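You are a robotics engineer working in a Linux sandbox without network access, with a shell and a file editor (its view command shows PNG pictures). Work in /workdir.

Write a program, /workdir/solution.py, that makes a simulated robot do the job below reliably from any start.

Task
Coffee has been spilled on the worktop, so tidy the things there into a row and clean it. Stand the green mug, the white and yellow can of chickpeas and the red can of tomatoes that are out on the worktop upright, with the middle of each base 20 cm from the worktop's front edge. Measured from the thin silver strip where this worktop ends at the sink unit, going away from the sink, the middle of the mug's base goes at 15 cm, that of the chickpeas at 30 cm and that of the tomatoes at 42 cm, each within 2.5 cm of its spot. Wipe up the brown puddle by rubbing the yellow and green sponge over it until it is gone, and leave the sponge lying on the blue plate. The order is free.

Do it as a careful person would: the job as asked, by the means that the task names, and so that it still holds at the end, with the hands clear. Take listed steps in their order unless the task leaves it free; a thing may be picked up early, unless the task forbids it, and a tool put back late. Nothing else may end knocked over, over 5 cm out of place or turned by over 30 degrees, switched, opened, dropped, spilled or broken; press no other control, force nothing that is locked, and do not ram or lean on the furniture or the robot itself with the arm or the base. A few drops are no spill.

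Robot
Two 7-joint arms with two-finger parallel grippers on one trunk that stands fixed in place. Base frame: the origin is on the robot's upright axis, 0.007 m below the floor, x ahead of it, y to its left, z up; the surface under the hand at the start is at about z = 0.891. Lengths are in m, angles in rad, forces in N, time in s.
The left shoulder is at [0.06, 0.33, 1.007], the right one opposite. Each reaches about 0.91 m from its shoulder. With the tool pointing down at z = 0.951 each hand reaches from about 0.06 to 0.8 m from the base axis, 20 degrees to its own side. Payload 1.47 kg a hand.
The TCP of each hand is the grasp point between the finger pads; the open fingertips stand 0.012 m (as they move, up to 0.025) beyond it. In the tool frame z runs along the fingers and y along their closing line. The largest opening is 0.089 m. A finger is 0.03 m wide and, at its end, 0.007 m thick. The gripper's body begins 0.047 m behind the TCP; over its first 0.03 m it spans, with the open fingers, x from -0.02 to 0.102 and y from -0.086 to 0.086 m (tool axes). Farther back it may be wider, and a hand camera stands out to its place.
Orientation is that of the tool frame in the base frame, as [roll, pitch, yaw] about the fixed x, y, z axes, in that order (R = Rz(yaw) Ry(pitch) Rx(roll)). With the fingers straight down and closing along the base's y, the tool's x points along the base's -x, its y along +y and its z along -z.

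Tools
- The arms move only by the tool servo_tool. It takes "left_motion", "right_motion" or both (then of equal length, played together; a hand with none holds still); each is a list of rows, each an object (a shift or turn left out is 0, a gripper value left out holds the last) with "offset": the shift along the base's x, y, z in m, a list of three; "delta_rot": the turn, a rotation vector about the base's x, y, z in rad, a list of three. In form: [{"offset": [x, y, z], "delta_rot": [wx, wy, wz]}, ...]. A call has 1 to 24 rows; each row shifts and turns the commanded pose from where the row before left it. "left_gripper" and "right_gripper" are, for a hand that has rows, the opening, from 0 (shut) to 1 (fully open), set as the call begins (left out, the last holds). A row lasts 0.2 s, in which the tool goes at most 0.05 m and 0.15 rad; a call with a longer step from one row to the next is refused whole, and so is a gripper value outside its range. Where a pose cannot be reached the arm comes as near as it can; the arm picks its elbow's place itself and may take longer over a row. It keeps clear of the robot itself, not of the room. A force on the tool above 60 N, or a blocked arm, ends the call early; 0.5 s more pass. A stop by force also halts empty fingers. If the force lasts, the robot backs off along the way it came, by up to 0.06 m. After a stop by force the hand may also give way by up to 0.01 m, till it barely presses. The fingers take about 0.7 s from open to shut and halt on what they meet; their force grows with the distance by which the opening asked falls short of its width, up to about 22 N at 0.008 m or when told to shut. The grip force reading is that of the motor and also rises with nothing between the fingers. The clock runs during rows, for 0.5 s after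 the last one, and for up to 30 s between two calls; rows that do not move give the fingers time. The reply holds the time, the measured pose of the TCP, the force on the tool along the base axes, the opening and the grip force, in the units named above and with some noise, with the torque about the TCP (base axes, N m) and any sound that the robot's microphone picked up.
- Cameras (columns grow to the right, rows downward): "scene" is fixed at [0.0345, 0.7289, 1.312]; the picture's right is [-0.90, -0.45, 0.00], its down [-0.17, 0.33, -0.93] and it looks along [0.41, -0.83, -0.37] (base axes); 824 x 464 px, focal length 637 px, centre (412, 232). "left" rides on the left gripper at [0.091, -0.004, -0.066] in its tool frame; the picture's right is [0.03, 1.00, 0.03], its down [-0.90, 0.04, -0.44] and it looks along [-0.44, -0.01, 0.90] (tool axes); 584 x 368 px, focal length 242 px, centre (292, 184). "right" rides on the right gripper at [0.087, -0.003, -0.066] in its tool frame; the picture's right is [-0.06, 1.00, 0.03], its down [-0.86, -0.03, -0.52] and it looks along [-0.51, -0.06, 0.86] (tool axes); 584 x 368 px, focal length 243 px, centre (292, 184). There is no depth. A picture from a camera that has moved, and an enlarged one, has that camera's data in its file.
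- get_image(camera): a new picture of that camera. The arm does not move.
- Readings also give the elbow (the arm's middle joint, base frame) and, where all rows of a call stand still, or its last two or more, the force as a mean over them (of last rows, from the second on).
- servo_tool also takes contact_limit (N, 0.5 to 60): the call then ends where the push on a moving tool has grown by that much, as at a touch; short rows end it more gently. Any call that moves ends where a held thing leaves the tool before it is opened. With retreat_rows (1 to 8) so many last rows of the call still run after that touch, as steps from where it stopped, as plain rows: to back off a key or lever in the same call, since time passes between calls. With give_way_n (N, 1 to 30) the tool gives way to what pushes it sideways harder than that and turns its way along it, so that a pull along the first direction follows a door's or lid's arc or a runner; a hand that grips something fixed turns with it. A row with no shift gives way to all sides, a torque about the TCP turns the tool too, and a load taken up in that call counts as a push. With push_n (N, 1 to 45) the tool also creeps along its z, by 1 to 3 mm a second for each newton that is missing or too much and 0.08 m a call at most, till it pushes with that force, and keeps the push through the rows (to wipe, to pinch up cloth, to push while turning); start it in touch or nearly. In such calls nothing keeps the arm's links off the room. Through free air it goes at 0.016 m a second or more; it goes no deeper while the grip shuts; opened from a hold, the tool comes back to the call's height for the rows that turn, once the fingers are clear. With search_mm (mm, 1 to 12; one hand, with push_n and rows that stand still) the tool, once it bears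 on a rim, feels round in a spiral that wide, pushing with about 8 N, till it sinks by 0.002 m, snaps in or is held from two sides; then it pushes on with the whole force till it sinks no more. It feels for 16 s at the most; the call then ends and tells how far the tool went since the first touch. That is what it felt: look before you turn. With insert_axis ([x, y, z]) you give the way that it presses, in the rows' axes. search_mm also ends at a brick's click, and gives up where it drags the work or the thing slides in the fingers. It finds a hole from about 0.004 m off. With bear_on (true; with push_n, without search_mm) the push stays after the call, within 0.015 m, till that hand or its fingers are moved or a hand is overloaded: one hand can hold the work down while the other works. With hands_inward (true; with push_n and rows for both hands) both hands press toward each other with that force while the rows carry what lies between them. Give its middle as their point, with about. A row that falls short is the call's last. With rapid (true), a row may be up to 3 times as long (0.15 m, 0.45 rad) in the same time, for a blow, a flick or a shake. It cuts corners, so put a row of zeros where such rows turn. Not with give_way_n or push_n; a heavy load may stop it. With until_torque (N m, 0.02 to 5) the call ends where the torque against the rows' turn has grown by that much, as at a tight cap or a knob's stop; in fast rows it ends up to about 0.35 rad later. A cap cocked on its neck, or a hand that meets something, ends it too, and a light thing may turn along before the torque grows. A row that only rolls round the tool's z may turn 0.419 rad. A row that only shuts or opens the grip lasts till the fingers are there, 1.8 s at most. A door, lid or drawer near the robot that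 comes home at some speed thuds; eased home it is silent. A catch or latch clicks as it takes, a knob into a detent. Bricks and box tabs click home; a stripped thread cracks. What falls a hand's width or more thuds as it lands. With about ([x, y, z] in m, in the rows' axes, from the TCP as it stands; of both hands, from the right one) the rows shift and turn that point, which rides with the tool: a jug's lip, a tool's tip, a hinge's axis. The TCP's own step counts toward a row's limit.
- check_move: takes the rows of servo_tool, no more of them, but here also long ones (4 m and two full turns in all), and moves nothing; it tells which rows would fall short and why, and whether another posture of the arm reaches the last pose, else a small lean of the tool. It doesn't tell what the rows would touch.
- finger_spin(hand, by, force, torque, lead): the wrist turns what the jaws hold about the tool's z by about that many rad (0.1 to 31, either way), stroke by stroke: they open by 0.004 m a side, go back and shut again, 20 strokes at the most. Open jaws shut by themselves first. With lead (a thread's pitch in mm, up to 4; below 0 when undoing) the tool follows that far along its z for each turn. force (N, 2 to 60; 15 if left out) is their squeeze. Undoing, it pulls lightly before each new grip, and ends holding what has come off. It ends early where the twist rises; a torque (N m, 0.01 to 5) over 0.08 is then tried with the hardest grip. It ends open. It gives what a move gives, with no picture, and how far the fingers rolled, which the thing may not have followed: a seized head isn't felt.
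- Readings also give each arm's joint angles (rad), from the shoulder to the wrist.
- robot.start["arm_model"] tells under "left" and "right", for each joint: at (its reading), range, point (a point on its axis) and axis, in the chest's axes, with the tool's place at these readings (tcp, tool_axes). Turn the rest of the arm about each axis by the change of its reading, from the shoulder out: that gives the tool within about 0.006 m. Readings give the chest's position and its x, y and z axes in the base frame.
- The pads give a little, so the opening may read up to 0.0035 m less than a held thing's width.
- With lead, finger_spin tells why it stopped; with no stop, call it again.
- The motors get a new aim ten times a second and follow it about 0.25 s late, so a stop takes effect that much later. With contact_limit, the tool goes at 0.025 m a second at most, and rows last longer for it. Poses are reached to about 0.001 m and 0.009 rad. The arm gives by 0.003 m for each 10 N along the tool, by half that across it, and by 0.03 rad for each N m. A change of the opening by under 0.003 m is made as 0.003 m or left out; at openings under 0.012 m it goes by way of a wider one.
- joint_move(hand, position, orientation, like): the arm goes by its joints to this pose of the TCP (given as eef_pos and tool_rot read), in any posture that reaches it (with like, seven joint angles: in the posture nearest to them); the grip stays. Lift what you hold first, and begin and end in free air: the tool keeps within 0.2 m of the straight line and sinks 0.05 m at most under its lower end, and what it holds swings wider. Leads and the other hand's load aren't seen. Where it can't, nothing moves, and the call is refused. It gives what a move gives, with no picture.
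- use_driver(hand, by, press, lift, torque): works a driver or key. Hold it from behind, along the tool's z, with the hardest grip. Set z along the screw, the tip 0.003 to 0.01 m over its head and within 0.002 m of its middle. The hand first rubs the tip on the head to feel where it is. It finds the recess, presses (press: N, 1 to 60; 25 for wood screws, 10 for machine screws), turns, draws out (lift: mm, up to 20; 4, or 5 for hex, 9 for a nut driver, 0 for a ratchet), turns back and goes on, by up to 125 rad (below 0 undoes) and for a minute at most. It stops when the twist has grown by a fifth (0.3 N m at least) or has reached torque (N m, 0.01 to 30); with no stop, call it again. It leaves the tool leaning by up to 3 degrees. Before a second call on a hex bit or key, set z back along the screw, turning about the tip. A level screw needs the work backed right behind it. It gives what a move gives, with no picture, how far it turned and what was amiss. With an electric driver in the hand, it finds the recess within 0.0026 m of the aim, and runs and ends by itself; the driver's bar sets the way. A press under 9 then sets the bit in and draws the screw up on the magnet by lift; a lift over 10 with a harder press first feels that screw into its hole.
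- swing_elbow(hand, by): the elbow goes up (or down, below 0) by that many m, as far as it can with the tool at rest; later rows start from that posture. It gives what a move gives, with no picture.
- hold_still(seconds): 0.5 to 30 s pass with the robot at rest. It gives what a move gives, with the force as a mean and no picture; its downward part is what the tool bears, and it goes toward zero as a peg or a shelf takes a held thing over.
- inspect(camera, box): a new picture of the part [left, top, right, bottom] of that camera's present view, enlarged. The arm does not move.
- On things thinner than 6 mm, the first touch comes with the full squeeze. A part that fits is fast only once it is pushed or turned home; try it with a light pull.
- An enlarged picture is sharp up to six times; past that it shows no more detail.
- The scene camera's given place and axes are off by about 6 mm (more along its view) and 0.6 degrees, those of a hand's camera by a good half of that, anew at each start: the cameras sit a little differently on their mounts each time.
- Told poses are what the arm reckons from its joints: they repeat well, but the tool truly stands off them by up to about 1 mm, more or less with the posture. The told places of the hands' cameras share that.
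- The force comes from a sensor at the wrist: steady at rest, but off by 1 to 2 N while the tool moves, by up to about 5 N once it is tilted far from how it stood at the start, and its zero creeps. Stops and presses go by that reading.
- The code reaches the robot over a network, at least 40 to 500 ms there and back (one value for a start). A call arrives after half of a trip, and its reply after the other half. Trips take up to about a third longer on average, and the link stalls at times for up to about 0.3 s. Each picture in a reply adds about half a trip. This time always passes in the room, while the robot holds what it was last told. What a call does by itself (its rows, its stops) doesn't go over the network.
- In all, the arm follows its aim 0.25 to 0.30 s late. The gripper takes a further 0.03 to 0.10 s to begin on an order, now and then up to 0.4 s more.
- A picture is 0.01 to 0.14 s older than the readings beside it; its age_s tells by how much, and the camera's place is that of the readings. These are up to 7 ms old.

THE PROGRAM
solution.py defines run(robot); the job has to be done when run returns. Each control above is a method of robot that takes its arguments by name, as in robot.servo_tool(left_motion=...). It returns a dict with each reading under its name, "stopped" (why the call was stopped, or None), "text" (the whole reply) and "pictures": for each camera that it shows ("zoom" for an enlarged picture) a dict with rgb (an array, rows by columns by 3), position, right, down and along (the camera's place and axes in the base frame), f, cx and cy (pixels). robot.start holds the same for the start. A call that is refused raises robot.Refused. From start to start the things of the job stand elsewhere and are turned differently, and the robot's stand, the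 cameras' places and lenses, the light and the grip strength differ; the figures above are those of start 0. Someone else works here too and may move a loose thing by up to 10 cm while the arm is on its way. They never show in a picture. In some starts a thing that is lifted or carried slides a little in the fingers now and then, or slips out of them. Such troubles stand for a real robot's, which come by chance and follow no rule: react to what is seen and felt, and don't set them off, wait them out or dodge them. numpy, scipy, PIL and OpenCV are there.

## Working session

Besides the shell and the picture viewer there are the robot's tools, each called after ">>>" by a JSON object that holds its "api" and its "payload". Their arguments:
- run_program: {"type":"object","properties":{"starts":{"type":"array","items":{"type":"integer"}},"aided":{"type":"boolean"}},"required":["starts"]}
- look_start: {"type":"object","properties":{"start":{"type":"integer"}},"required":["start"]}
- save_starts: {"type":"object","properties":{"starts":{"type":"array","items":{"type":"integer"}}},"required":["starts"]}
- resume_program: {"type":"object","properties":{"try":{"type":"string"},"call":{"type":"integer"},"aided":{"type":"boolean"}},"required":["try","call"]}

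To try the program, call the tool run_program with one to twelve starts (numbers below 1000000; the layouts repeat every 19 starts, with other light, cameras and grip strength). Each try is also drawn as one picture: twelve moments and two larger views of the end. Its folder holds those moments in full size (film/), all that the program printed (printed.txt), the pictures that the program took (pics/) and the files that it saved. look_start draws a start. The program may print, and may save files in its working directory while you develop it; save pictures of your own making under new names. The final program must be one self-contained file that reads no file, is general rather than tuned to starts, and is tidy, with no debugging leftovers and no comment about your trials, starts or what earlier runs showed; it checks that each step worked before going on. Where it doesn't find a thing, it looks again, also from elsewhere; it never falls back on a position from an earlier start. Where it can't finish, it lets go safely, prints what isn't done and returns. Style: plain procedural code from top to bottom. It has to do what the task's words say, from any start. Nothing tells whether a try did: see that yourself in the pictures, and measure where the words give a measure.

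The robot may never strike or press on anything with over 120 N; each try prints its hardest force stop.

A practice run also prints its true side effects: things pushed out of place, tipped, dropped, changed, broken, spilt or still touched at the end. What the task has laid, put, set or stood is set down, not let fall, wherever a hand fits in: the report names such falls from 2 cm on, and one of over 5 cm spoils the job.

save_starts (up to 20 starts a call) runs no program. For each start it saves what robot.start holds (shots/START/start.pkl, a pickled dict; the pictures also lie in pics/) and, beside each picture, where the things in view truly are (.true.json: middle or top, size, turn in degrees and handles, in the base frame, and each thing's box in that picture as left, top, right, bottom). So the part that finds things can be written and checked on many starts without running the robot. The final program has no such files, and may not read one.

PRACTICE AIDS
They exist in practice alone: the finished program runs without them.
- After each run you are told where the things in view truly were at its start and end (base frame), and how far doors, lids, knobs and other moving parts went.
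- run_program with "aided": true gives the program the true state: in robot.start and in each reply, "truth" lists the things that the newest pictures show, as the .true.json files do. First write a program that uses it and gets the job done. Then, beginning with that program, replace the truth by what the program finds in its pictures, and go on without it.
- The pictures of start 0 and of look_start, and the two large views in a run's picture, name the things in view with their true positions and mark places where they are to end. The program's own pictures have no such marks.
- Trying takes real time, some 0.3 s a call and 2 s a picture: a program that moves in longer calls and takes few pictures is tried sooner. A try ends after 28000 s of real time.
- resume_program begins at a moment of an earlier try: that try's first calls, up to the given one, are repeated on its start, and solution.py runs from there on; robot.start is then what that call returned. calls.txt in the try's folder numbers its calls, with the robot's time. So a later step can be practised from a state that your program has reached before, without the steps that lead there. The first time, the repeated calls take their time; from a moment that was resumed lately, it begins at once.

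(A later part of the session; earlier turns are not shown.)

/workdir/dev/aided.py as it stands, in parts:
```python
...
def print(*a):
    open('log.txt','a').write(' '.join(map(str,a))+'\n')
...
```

View /workdir/dev/g.png

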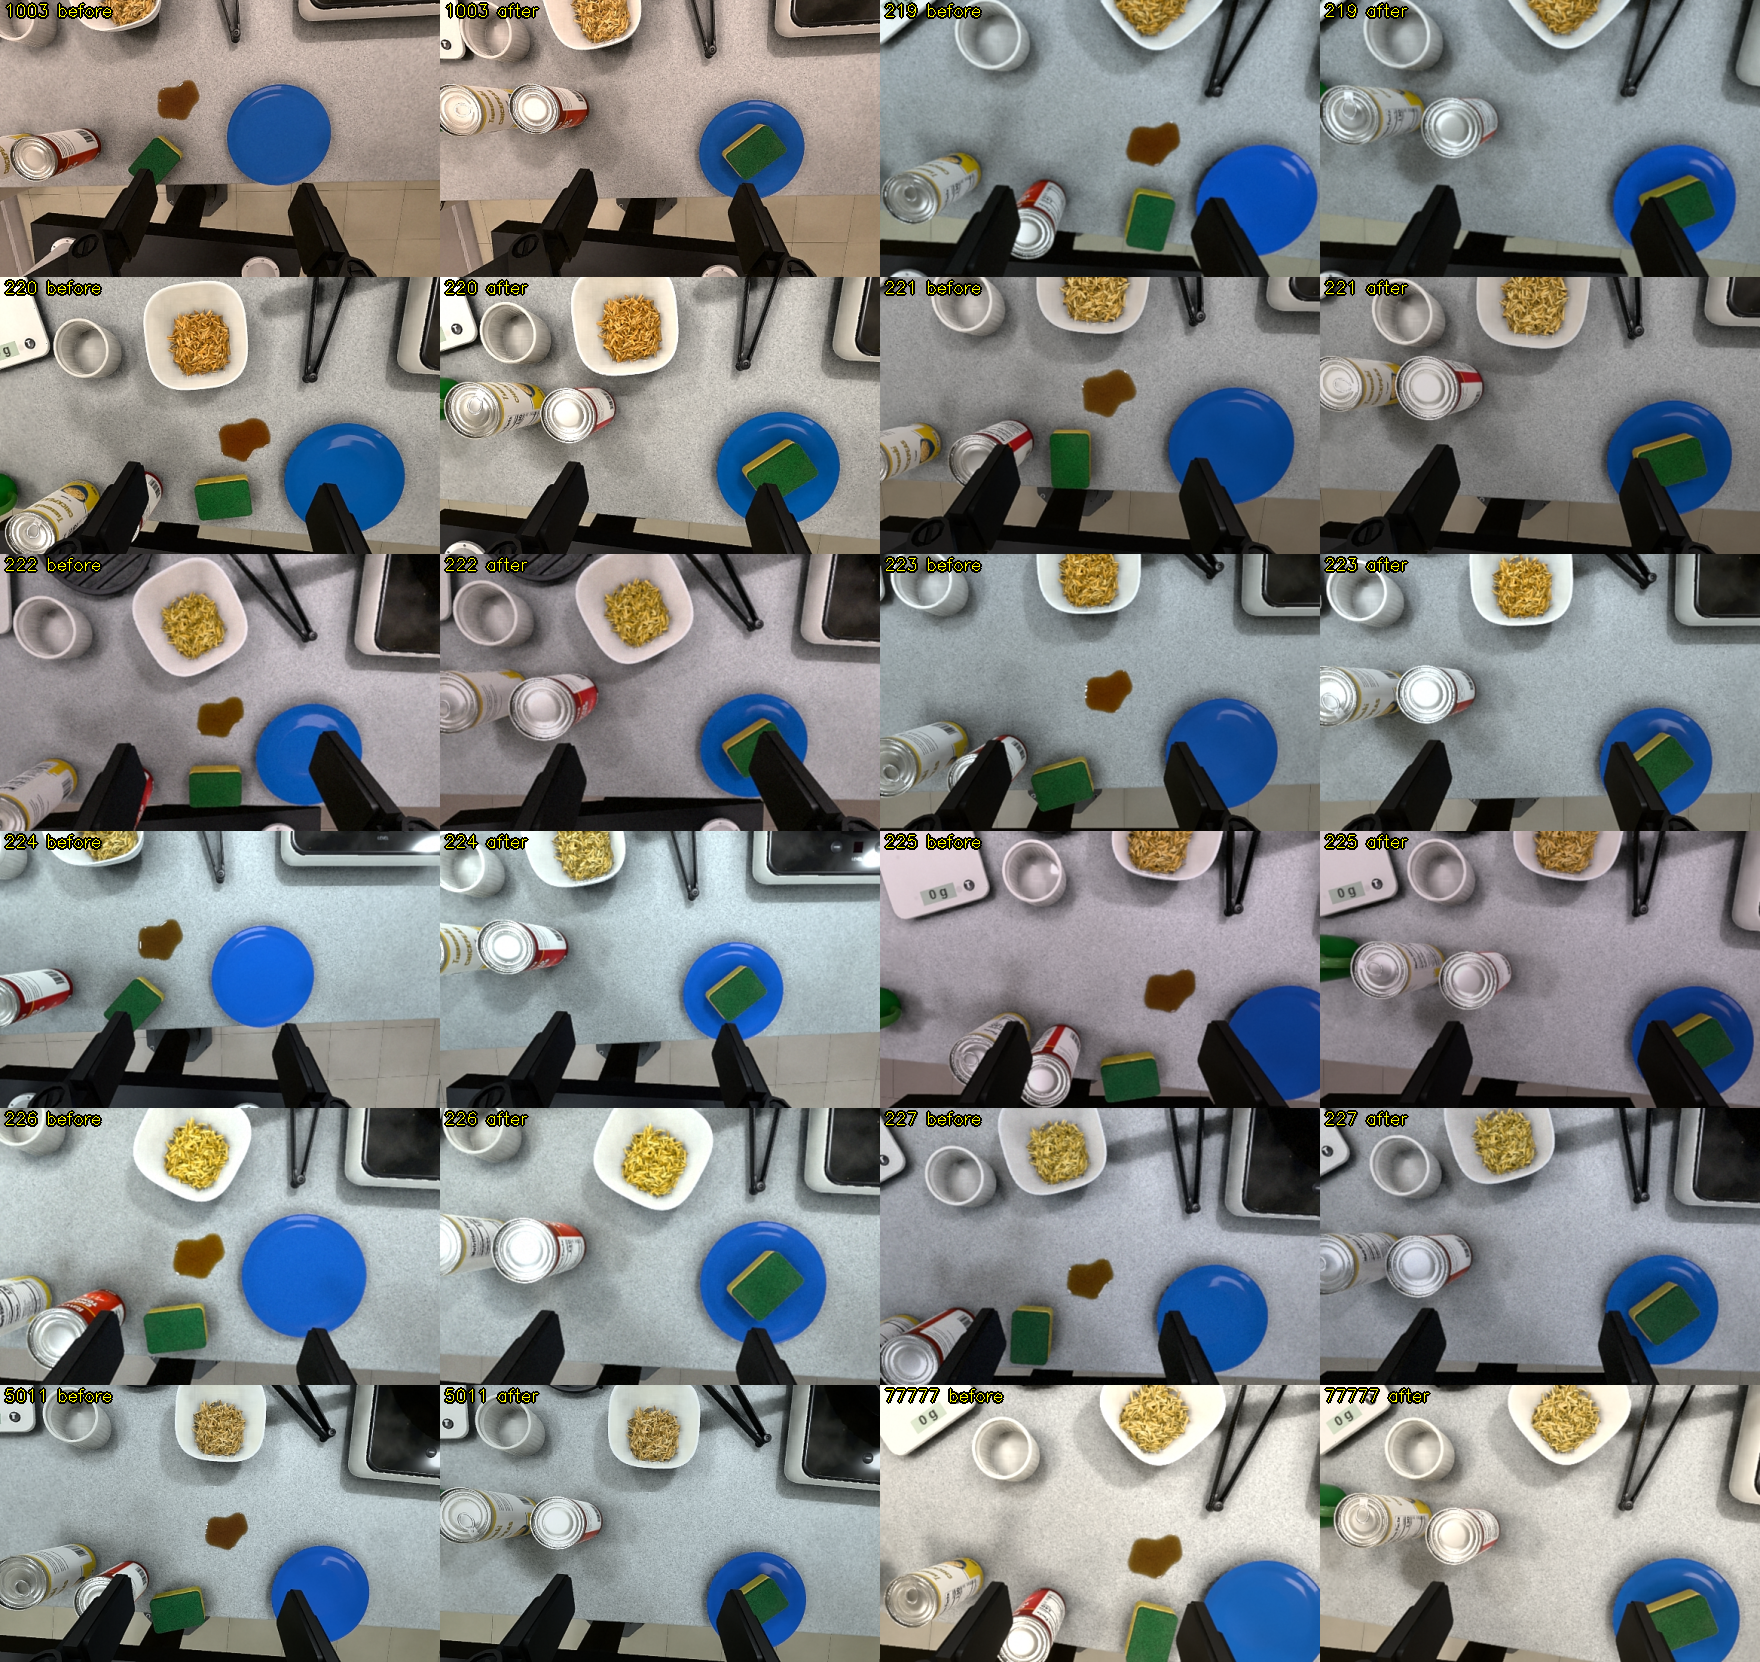

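View /workdir/runs/015_start224/film.png

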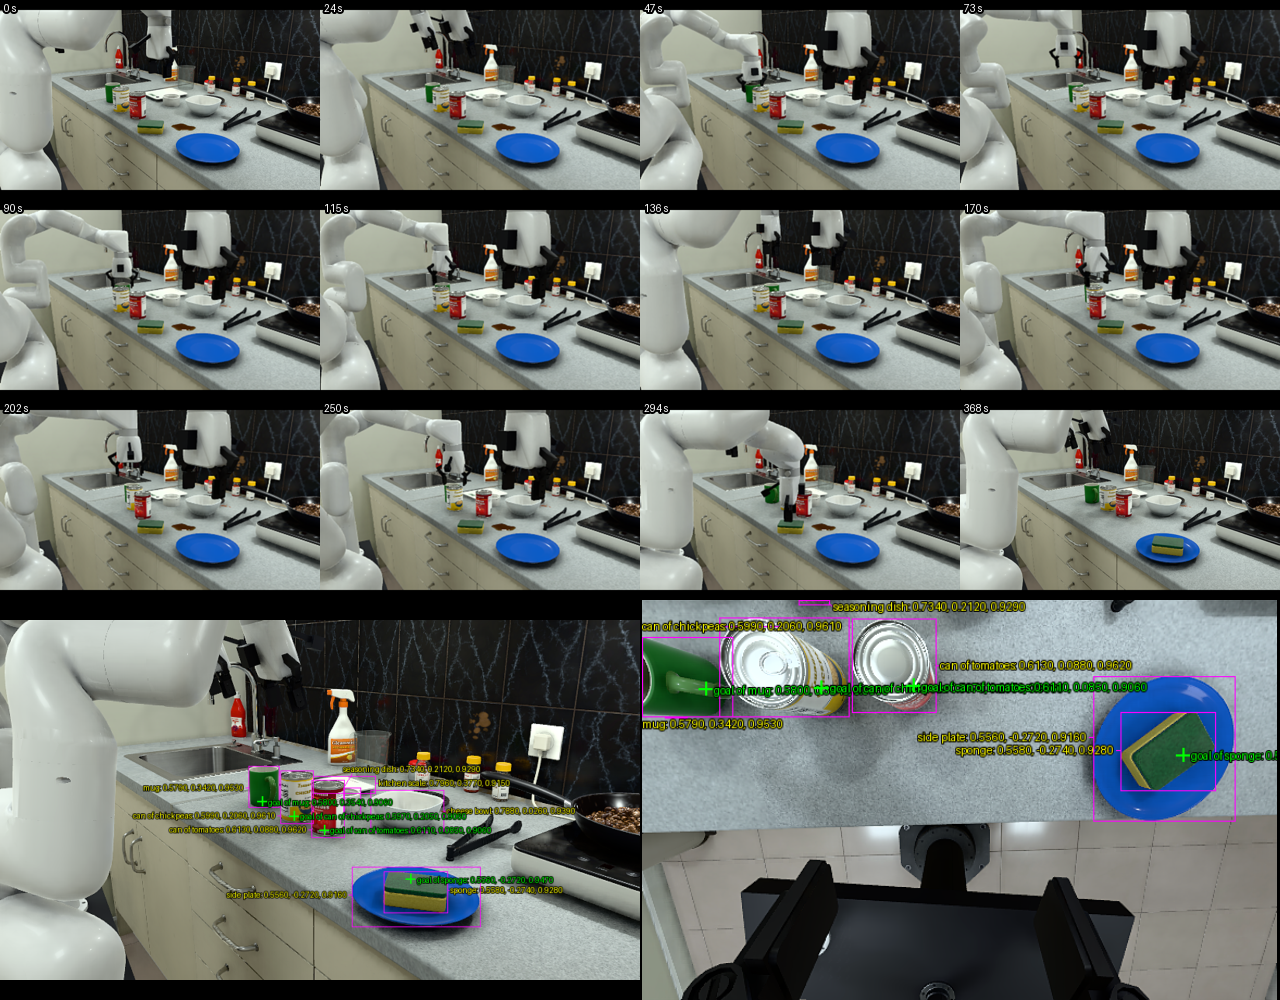

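```bash
cd /workdir && cmp solution.py dev/final_solution.py && cat > solution.py <<'EOF'
def run(robot):
    s = robot.start
    print(s["stopped"])
    for h in ("left", "right"):
        print(h, s[h + "_eef_pos"], s[h + "_wrist_force"], s[h + "_grip_width"], s[h + "_grip_force"])
EOF
```

```text
(no output)
```

>>> {"api": "resume_program", "payload": {"try": "015_start220", "call": 116}}

```text
start 220: the program ran to its end; ended at 163 s after 0 calls; force stops 0; side effects: tomato can is still touched; sponge was laid on the spill, not wiped over it; picture: runs/016_start220/film.png
truly, at the start (base frame, m): mug middle [0.371, 0.245, 0.926], turned -88.0 degrees; worktop end top [0.463, 0.114, 0.88], turned -88.0 degrees; can of chickpeas middle [0.376, 0.097, 0.935], turned 66.0 degrees; can of tomatoes middle [0.409, -0.025, 0.934], turned -88.0 degrees; sponge middle [0.417, -0.172, 0.895]; side plate middle [0.471, -0.369, 0.889], turned 68.0 degrees; cheese bowl middle [0.674, -0.111, 0.912], turned -80.0 degrees; kitchen scale tare button middle [0.652, 0.175, 0.898], slid to -0.0 (shut 0.0, open 0.002); seasoning dish middle [0.648, 0.068, 0.902], turned -114.0 degrees
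truly, at the end (base frame, m): mug middle [0.534, 0.197, 0.926], turned -88.0 degrees; worktop end top [0.463, 0.114, 0.88], turned -88.0 degrees; can of chickpeas middle [0.538, 0.066, 0.935], turned 66.0 degrees; can of tomatoes middle [0.455, -0.038, 0.934], turned -87.0 degrees; sponge middle [0.417, -0.172, 0.895]; side plate middle [0.471, -0.369, 0.889], turned 68.0 degrees; seasoning dish middle [0.648, 0.068, 0.902], turned -114.0 degrees; cheese bowl middle [0.674, -0.111, 0.912], turned -80.0 degrees; top drawer middle [0.57, 0.068, 0.756], slid to 0.0 (shut 0.0, open 0.466); kitchen scale tare button middle [0.652, 0.175, 0.898], slid to -0.0 (shut 0.0, open 0.002); second drawer middle [0.57, 0.068, 0.616], slid to 0.0 (shut 0.0, open 0.466); tongs middle [0.76, -0.286, 0.894], turned -4.0 degrees; kitchen scale middle [0.713, 0.255, 0.888], turned -70.0 degrees
truly, parts that move: kitchen scale tare button slides from 0 (shut) to 2 (open) mm: -0 at the start, -0 to -0 on the way, -0 at the end; minus key slides from 0 (shut) to 1 (open) mm: -0 at the start, -0 to -0 on the way, -0 at the end; top drawer slides from 0 (shut) to 466 (open) mm: 0 at the start, 0 to 0 on the way, 0 at the end; plus key slides from 0 (shut) to 1 (open) mm: -0 at the start, -0 to -0 on the way, -0 at the end; top pan unit pan drawer slides from 0 (shut) to 466 (open) mm: 0 at the start, 0 to 0 on the way, 0 at the end; second drawer slides from 0 (shut) to 466 (open) mm: 0 at the start, 0 to 0 on the way, 0 at the end
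stopped in row 6 (right hand): the force on the tool changed by as much as was asked; the commanded pose now lies on the row's line, as far along as the tool got
left [0.4, 0.42, 1.141] [0.0, -0.8, 0.4] 0.0888 0.0
right [0.4552, -0.0352, 0.9733] [1.2, -1.4, 1.2] 0.0688 28.3
```

>>> {"api": "resume_program", "payload": {"try": "015_start224", "call": 36}}

```text
start 224: the program ran to its end; ended at 51 s after 0 calls; force stops 0; side effects: mug is still touched; sponge was laid on the spill, not wiped over it; picture: runs/017_start224/film.png
truly, at the start (base frame, m): mug middle [0.499, 0.402, 0.953], turned -83.0 degrees; worktop end top [0.522, 0.246, 0.906], turned -83.0 degrees; can of chickpeas middle [0.477, 0.252, 0.961], turned 16.0 degrees; can of tomatoes middle [0.503, 0.125, 0.962], turned -69.0 degrees; sponge middle [0.483, -0.033, 0.922]; side plate middle [0.556, -0.272, 0.916], turned 106.0 degrees; cheese bowl middle [0.788, 0.026, 0.939], turned -73.0 degrees; tongs middle [0.851, -0.123, 0.921], turned 16.0 degrees; seasoning dish middle [0.734, 0.212, 0.929], turned -88.0 degrees
truly, at the end (base frame, m): mug middle [0.511, 0.398, 0.953], turned -96.0 degrees; worktop end top [0.522, 0.246, 0.906], turned -83.0 degrees; can of chickpeas middle [0.477, 0.252, 0.961], turned 16.0 degrees; can of tomatoes middle [0.503, 0.125, 0.962], turned -69.0 degrees; sponge middle [0.483, -0.033, 0.922]; side plate middle [0.556, -0.272, 0.916], turned 106.0 degrees; kitchen scale middle [0.796, 0.377, 0.915], turned -87.0 degrees; seasoning dish middle [0.734, 0.212, 0.929], turned -88.0 degrees; top drawer middle [0.634, 0.209, 0.78], slid to 0.0 (shut 0.0, open 0.475); second drawer middle [0.634, 0.209, 0.638], slid to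 0.0 (shut 0.0, open 0.475)
truly, parts that move: kitchen scale tare button slides from 0 (shut) to 2 (open) mm: -0 at the start, -0 to -0 on the way, -0 at the end; top drawer slides from 0 (shut) to 475 (open) mm: 0 at the start, 0 to 0 on the way, 0 at the end; minus key slides from 0 (shut) to 2 (open) mm: -0 at the start, -0 to -0 on the way, -0 at the end; plus key slides from 0 (shut) to 2 (open) mm: -0 at the start, -0 to -0 on the way, -0 at the end; second drawer slides from 0 (shut) to 475 (open) mm: 0 at the start, 0 to 0 on the way, 0 at the end
stopped in row 3 (left hand): the force on the tool changed by as much as was asked; the commanded pose now lies on the row's line, as far along as the tool got
left [0.5127, 0.4134, 0.9922] [-0.8, 0.2, -2.5] 0.0788 28.0
right [0.4004, -0.4202, 1.1649] [-0.1, -0.1, 0.0] 0.0888 0.0
```

>>> {"api": "resume_program", "payload": {"try": "015_start224", "call": 64}}

```text
start 224: the program ran to its end; ended at 90 s after 0 calls; force stops 0; side effects: mug is still touched; sponge was laid on the spill, not wiped over it; picture: runs/018_start224/film.png
truly, at the start (base frame, m): mug middle [0.499, 0.402, 0.953], turned -83.0 degrees; worktop end top [0.522, 0.246, 0.906], turned -83.0 degrees; can of chickpeas middle [0.477, 0.252, 0.961], turned 16.0 degrees; can of tomatoes middle [0.503, 0.125, 0.962], turned -69.0 degrees; sponge middle [0.483, -0.033, 0.922]; side plate middle [0.556, -0.272, 0.916], turned 106.0 degrees; cheese bowl middle [0.788, 0.026, 0.939], turned -73.0 degrees; tongs middle [0.851, -0.123, 0.921], turned 16.0 degrees; seasoning dish middle [0.734, 0.212, 0.929], turned -88.0 degrees
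truly, at the end (base frame, m): mug middle [0.577, 0.333, 0.97], turned -95.0 degrees; can of chickpeas middle [0.477, 0.252, 0.961], turned 16.0 degrees; can of tomatoes middle [0.503, 0.125, 0.962], turned -69.0 degrees; sponge middle [0.483, -0.033, 0.922]; side plate middle [0.556, -0.272, 0.916], turned 106.0 degrees; seasoning dish middle [0.734, 0.212, 0.929], turned -88.0 degrees; kitchen scale middle [0.796, 0.377, 0.915], turned -87.0 degrees; top drawer middle [0.634, 0.209, 0.78], slid to 0.0 (shut 0.0, open 0.475); second drawer middle [0.634, 0.209, 0.638], slid to 0.0 (shut 0.0, open 0.475); cheese bowl middle [0.788, 0.026, 0.939], turned -73.0 degrees; trivet middle [0.931, 0.15, 0.915], turned -38.0 degrees; measuring jug middle [1.004, 0.474, 0.978], turned 98.0 degrees
truly, parts that move: top drawer slides from 0 (shut) to 475 (open) mm: 0 at the start, 0 to 0 on the way, 0 at the end; second drawer slides from 0 (shut) to 475 (open) mm: 0 at the start, 0 to 0 on the way, 0 at the end; minus key slides from 0 (shut) to 2 (open) mm: -0 at the start, -0 to -0 on the way, -0 at the end
None
left [0.5814, 0.3555, 0.9905] [-0.2, -0.1, -2.6] 0.0771 28.0
right [0.3992, -0.4205, 1.1655] [0.0, 0.1, 0.0] 0.0888 0.0
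```

>>> {"api": "resume_program", "payload": {"try": "015_start224", "call": 137}}

```text
start 224: the program ran to its end; ended at 185 s after 0 calls; force stops 0; side effects: sponge was laid on the spill, not wiped over it; picture: runs/019_start224/film.png
truly, at the start (base frame, m): mug middle [0.499, 0.402, 0.953], turned -83.0 degrees; worktop end top [0.522, 0.246, 0.906], turned -83.0 degrees; can of chickpeas middle [0.477, 0.252, 0.961], turned 16.0 degrees; can of tomatoes middle [0.503, 0.125, 0.962], turned -69.0 degrees; sponge middle [0.483, -0.033, 0.922]; side plate middle [0.556, -0.272, 0.916], turned 106.0 degrees; cheese bowl middle [0.788, 0.026, 0.939], turned -73.0 degrees; tongs middle [0.851, -0.123, 0.921], turned 16.0 degrees; seasoning dish middle [0.734, 0.212, 0.929], turned -88.0 degrees
truly, at the end (base frame, m): mug middle [0.619, 0.302, 0.953], turned -94.0 degrees; worktop end top [0.522, 0.246, 0.906], turned -83.0 degrees; can of chickpeas middle [0.542, 0.242, 0.961], turned 15.0 degrees; can of tomatoes middle [0.528, 0.133, 0.962], turned -55.0 degrees; sponge middle [0.483, -0.033, 0.922]; side plate middle [0.556, -0.272, 0.916], turned 106.0 degrees; cheese bowl middle [0.788, 0.026, 0.939], turned -73.0 degrees; seasoning dish middle [0.734, 0.212, 0.929], turned -88.0 degrees; tongs middle [0.851, -0.123, 0.921], turned 16.0 degrees; top drawer middle [0.634, 0.209, 0.78], slid to 0.0 (shut 0.0, open 0.475); trivet middle [0.931, 0.15, 0.915], turned -38.0 degrees; kitchen scale middle [0.796, 0.377, 0.915], turned -87.0 degrees; second drawer middle [0.634, 0.209, 0.638], slid to 0.0 (shut 0.0, open 0.475)
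truly, parts that move: top drawer slides from 0 (shut) to 475 (open) mm: 0 at the start, 0 to 0 on the way, 0 at the end; second drawer slides from 0 (shut) to 475 (open) mm: 0 at the start, 0 to 0 on the way, 0 at the end; minus key slides from 0 (shut) to 2 (open) mm: -0 at the start, -0 to -0 on the way, -0 at the end
None
left [0.6502, 0.0485, 1.0464] [-0.8, 0.4, 0.1] 0.0519 0.0
right [0.4005, -0.4196, 1.1654] [-0.1, 0.0, -0.1] 0.0888 0.0
```

>>> {"api": "resume_program", "payload": {"try": "015_start226", "call": 36}}

```text
start 226: the program ran to its end; ended at 63 s after 0 calls; force stops 0; side effects: mug is still touched; sponge was laid on the spill, not wiped over it; picture: runs/020_start226/film.png
truly, at the start (base frame, m): mug middle [0.466, 0.289, 0.951], turned -89.0 degrees; can of chickpeas middle [0.477, 0.155, 0.956], turned 143.0 degrees; can of tomatoes middle [0.465, 0.023, 0.957], turned 99.0 degrees; sponge middle [0.453, -0.106, 0.92]; side plate middle [0.555, -0.304, 0.913], turned 86.0 degrees; cheese bowl middle [0.735, -0.117, 0.936], turned -113.0 degrees; kitchen scale tare button middle [0.711, 0.293, 0.922], slid to -0.0 (shut 0.0, open 0.002); top drawer middle [0.621, 0.142, 0.778], slid to 0.0 (shut 0.0, open 0.475)
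truly, at the end (base frame, m): mug middle [0.547, 0.286, 0.951], turned -90.0 degrees; worktop end top [0.513, 0.19, 0.903], turned -89.0 degrees; can of chickpeas middle [0.477, 0.155, 0.956], turned 143.0 degrees; can of tomatoes middle [0.465, 0.023, 0.957], turned 99.0 degrees; sponge middle [0.453, -0.106, 0.92]; side plate middle [0.555, -0.304, 0.913], turned 86.0 degrees; kitchen scale tare button middle [0.711, 0.293, 0.922], slid to -0.0 (shut 0.0, open 0.002); seasoning dish middle [0.763, 0.15, 0.926], turned -84.0 degrees; top drawer middle [0.621, 0.142, 0.778], slid to 0.0 (shut 0.0, open 0.475); kitchen scale middle [0.811, 0.312, 0.912], turned -112.0 degrees; second drawer middle [0.621, 0.142, 0.635], slid to 0.0 (shut 0.0, open 0.475); trivet middle [0.907, 0.077, 0.912], turned -32.0 degrees
truly, parts that move: kitchen scale tare button slides from 0 (shut) to 2 (open) mm: -0 at the start, -0 to -0 on the way, -0 at the end; top drawer slides from 0 (shut) to 475 (open) mm: 0 at the start, 0 to 0 on the way, 0 at the end; minus key slides from 0 (shut) to 2 (open) mm: -0 at the start, -0 to -0 on the way, -0 at the end; plus key slides from 0 (shut) to 2 (open) mm: -0 at the start, -0 to -0 on the way, -0 at the end; second drawer slides from 0 (shut) to 475 (open) mm: 0 at the start, 0 to 0 on the way, 0 at the end
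stopped in row 9 (left hand): the force on the tool changed by as much as was asked; the commanded pose now lies on the row's line, as far along as the tool got
left [0.5477, 0.3028, 0.9867] [0.1, -0.1, -0.4] 0.0777 28.2
right [0.4005, -0.4196, 1.1623] [0.1, 0.0, 0.0] 0.0888 0.1
```

```bash
cd /workdir && cp dev/final_solution.py solution.py && cmp solution.py runs/015_start224/solution.py && echo restored
```

```text
restored
```

```bash
cd /workdir && for d in runs/012_* runs/015_*; do cmp -s solution.py $d/solution.py && echo same; done | sort | uniq -c; python3 -c "import solution; print(callable(solution.run))"; wc -l solution.py; grep -n "DBG\|pickle\|open(\|truth" solution.py; cat runs/012_*/printed.txt runs/015_*/printed.txt | sort | uniq -c
```

```text
     22 same
True
985 solution.py
     22 Done.
      5 Looking again: the left hand met something or lost its load.
      3 Looking again: the place of the chickpeas has changed.
      2 Looking again: the place of the mug has changed.
      2 Looking again: the place of the tomatoes has changed.
      2 Looking again: the right hand met something or lost its load.
```

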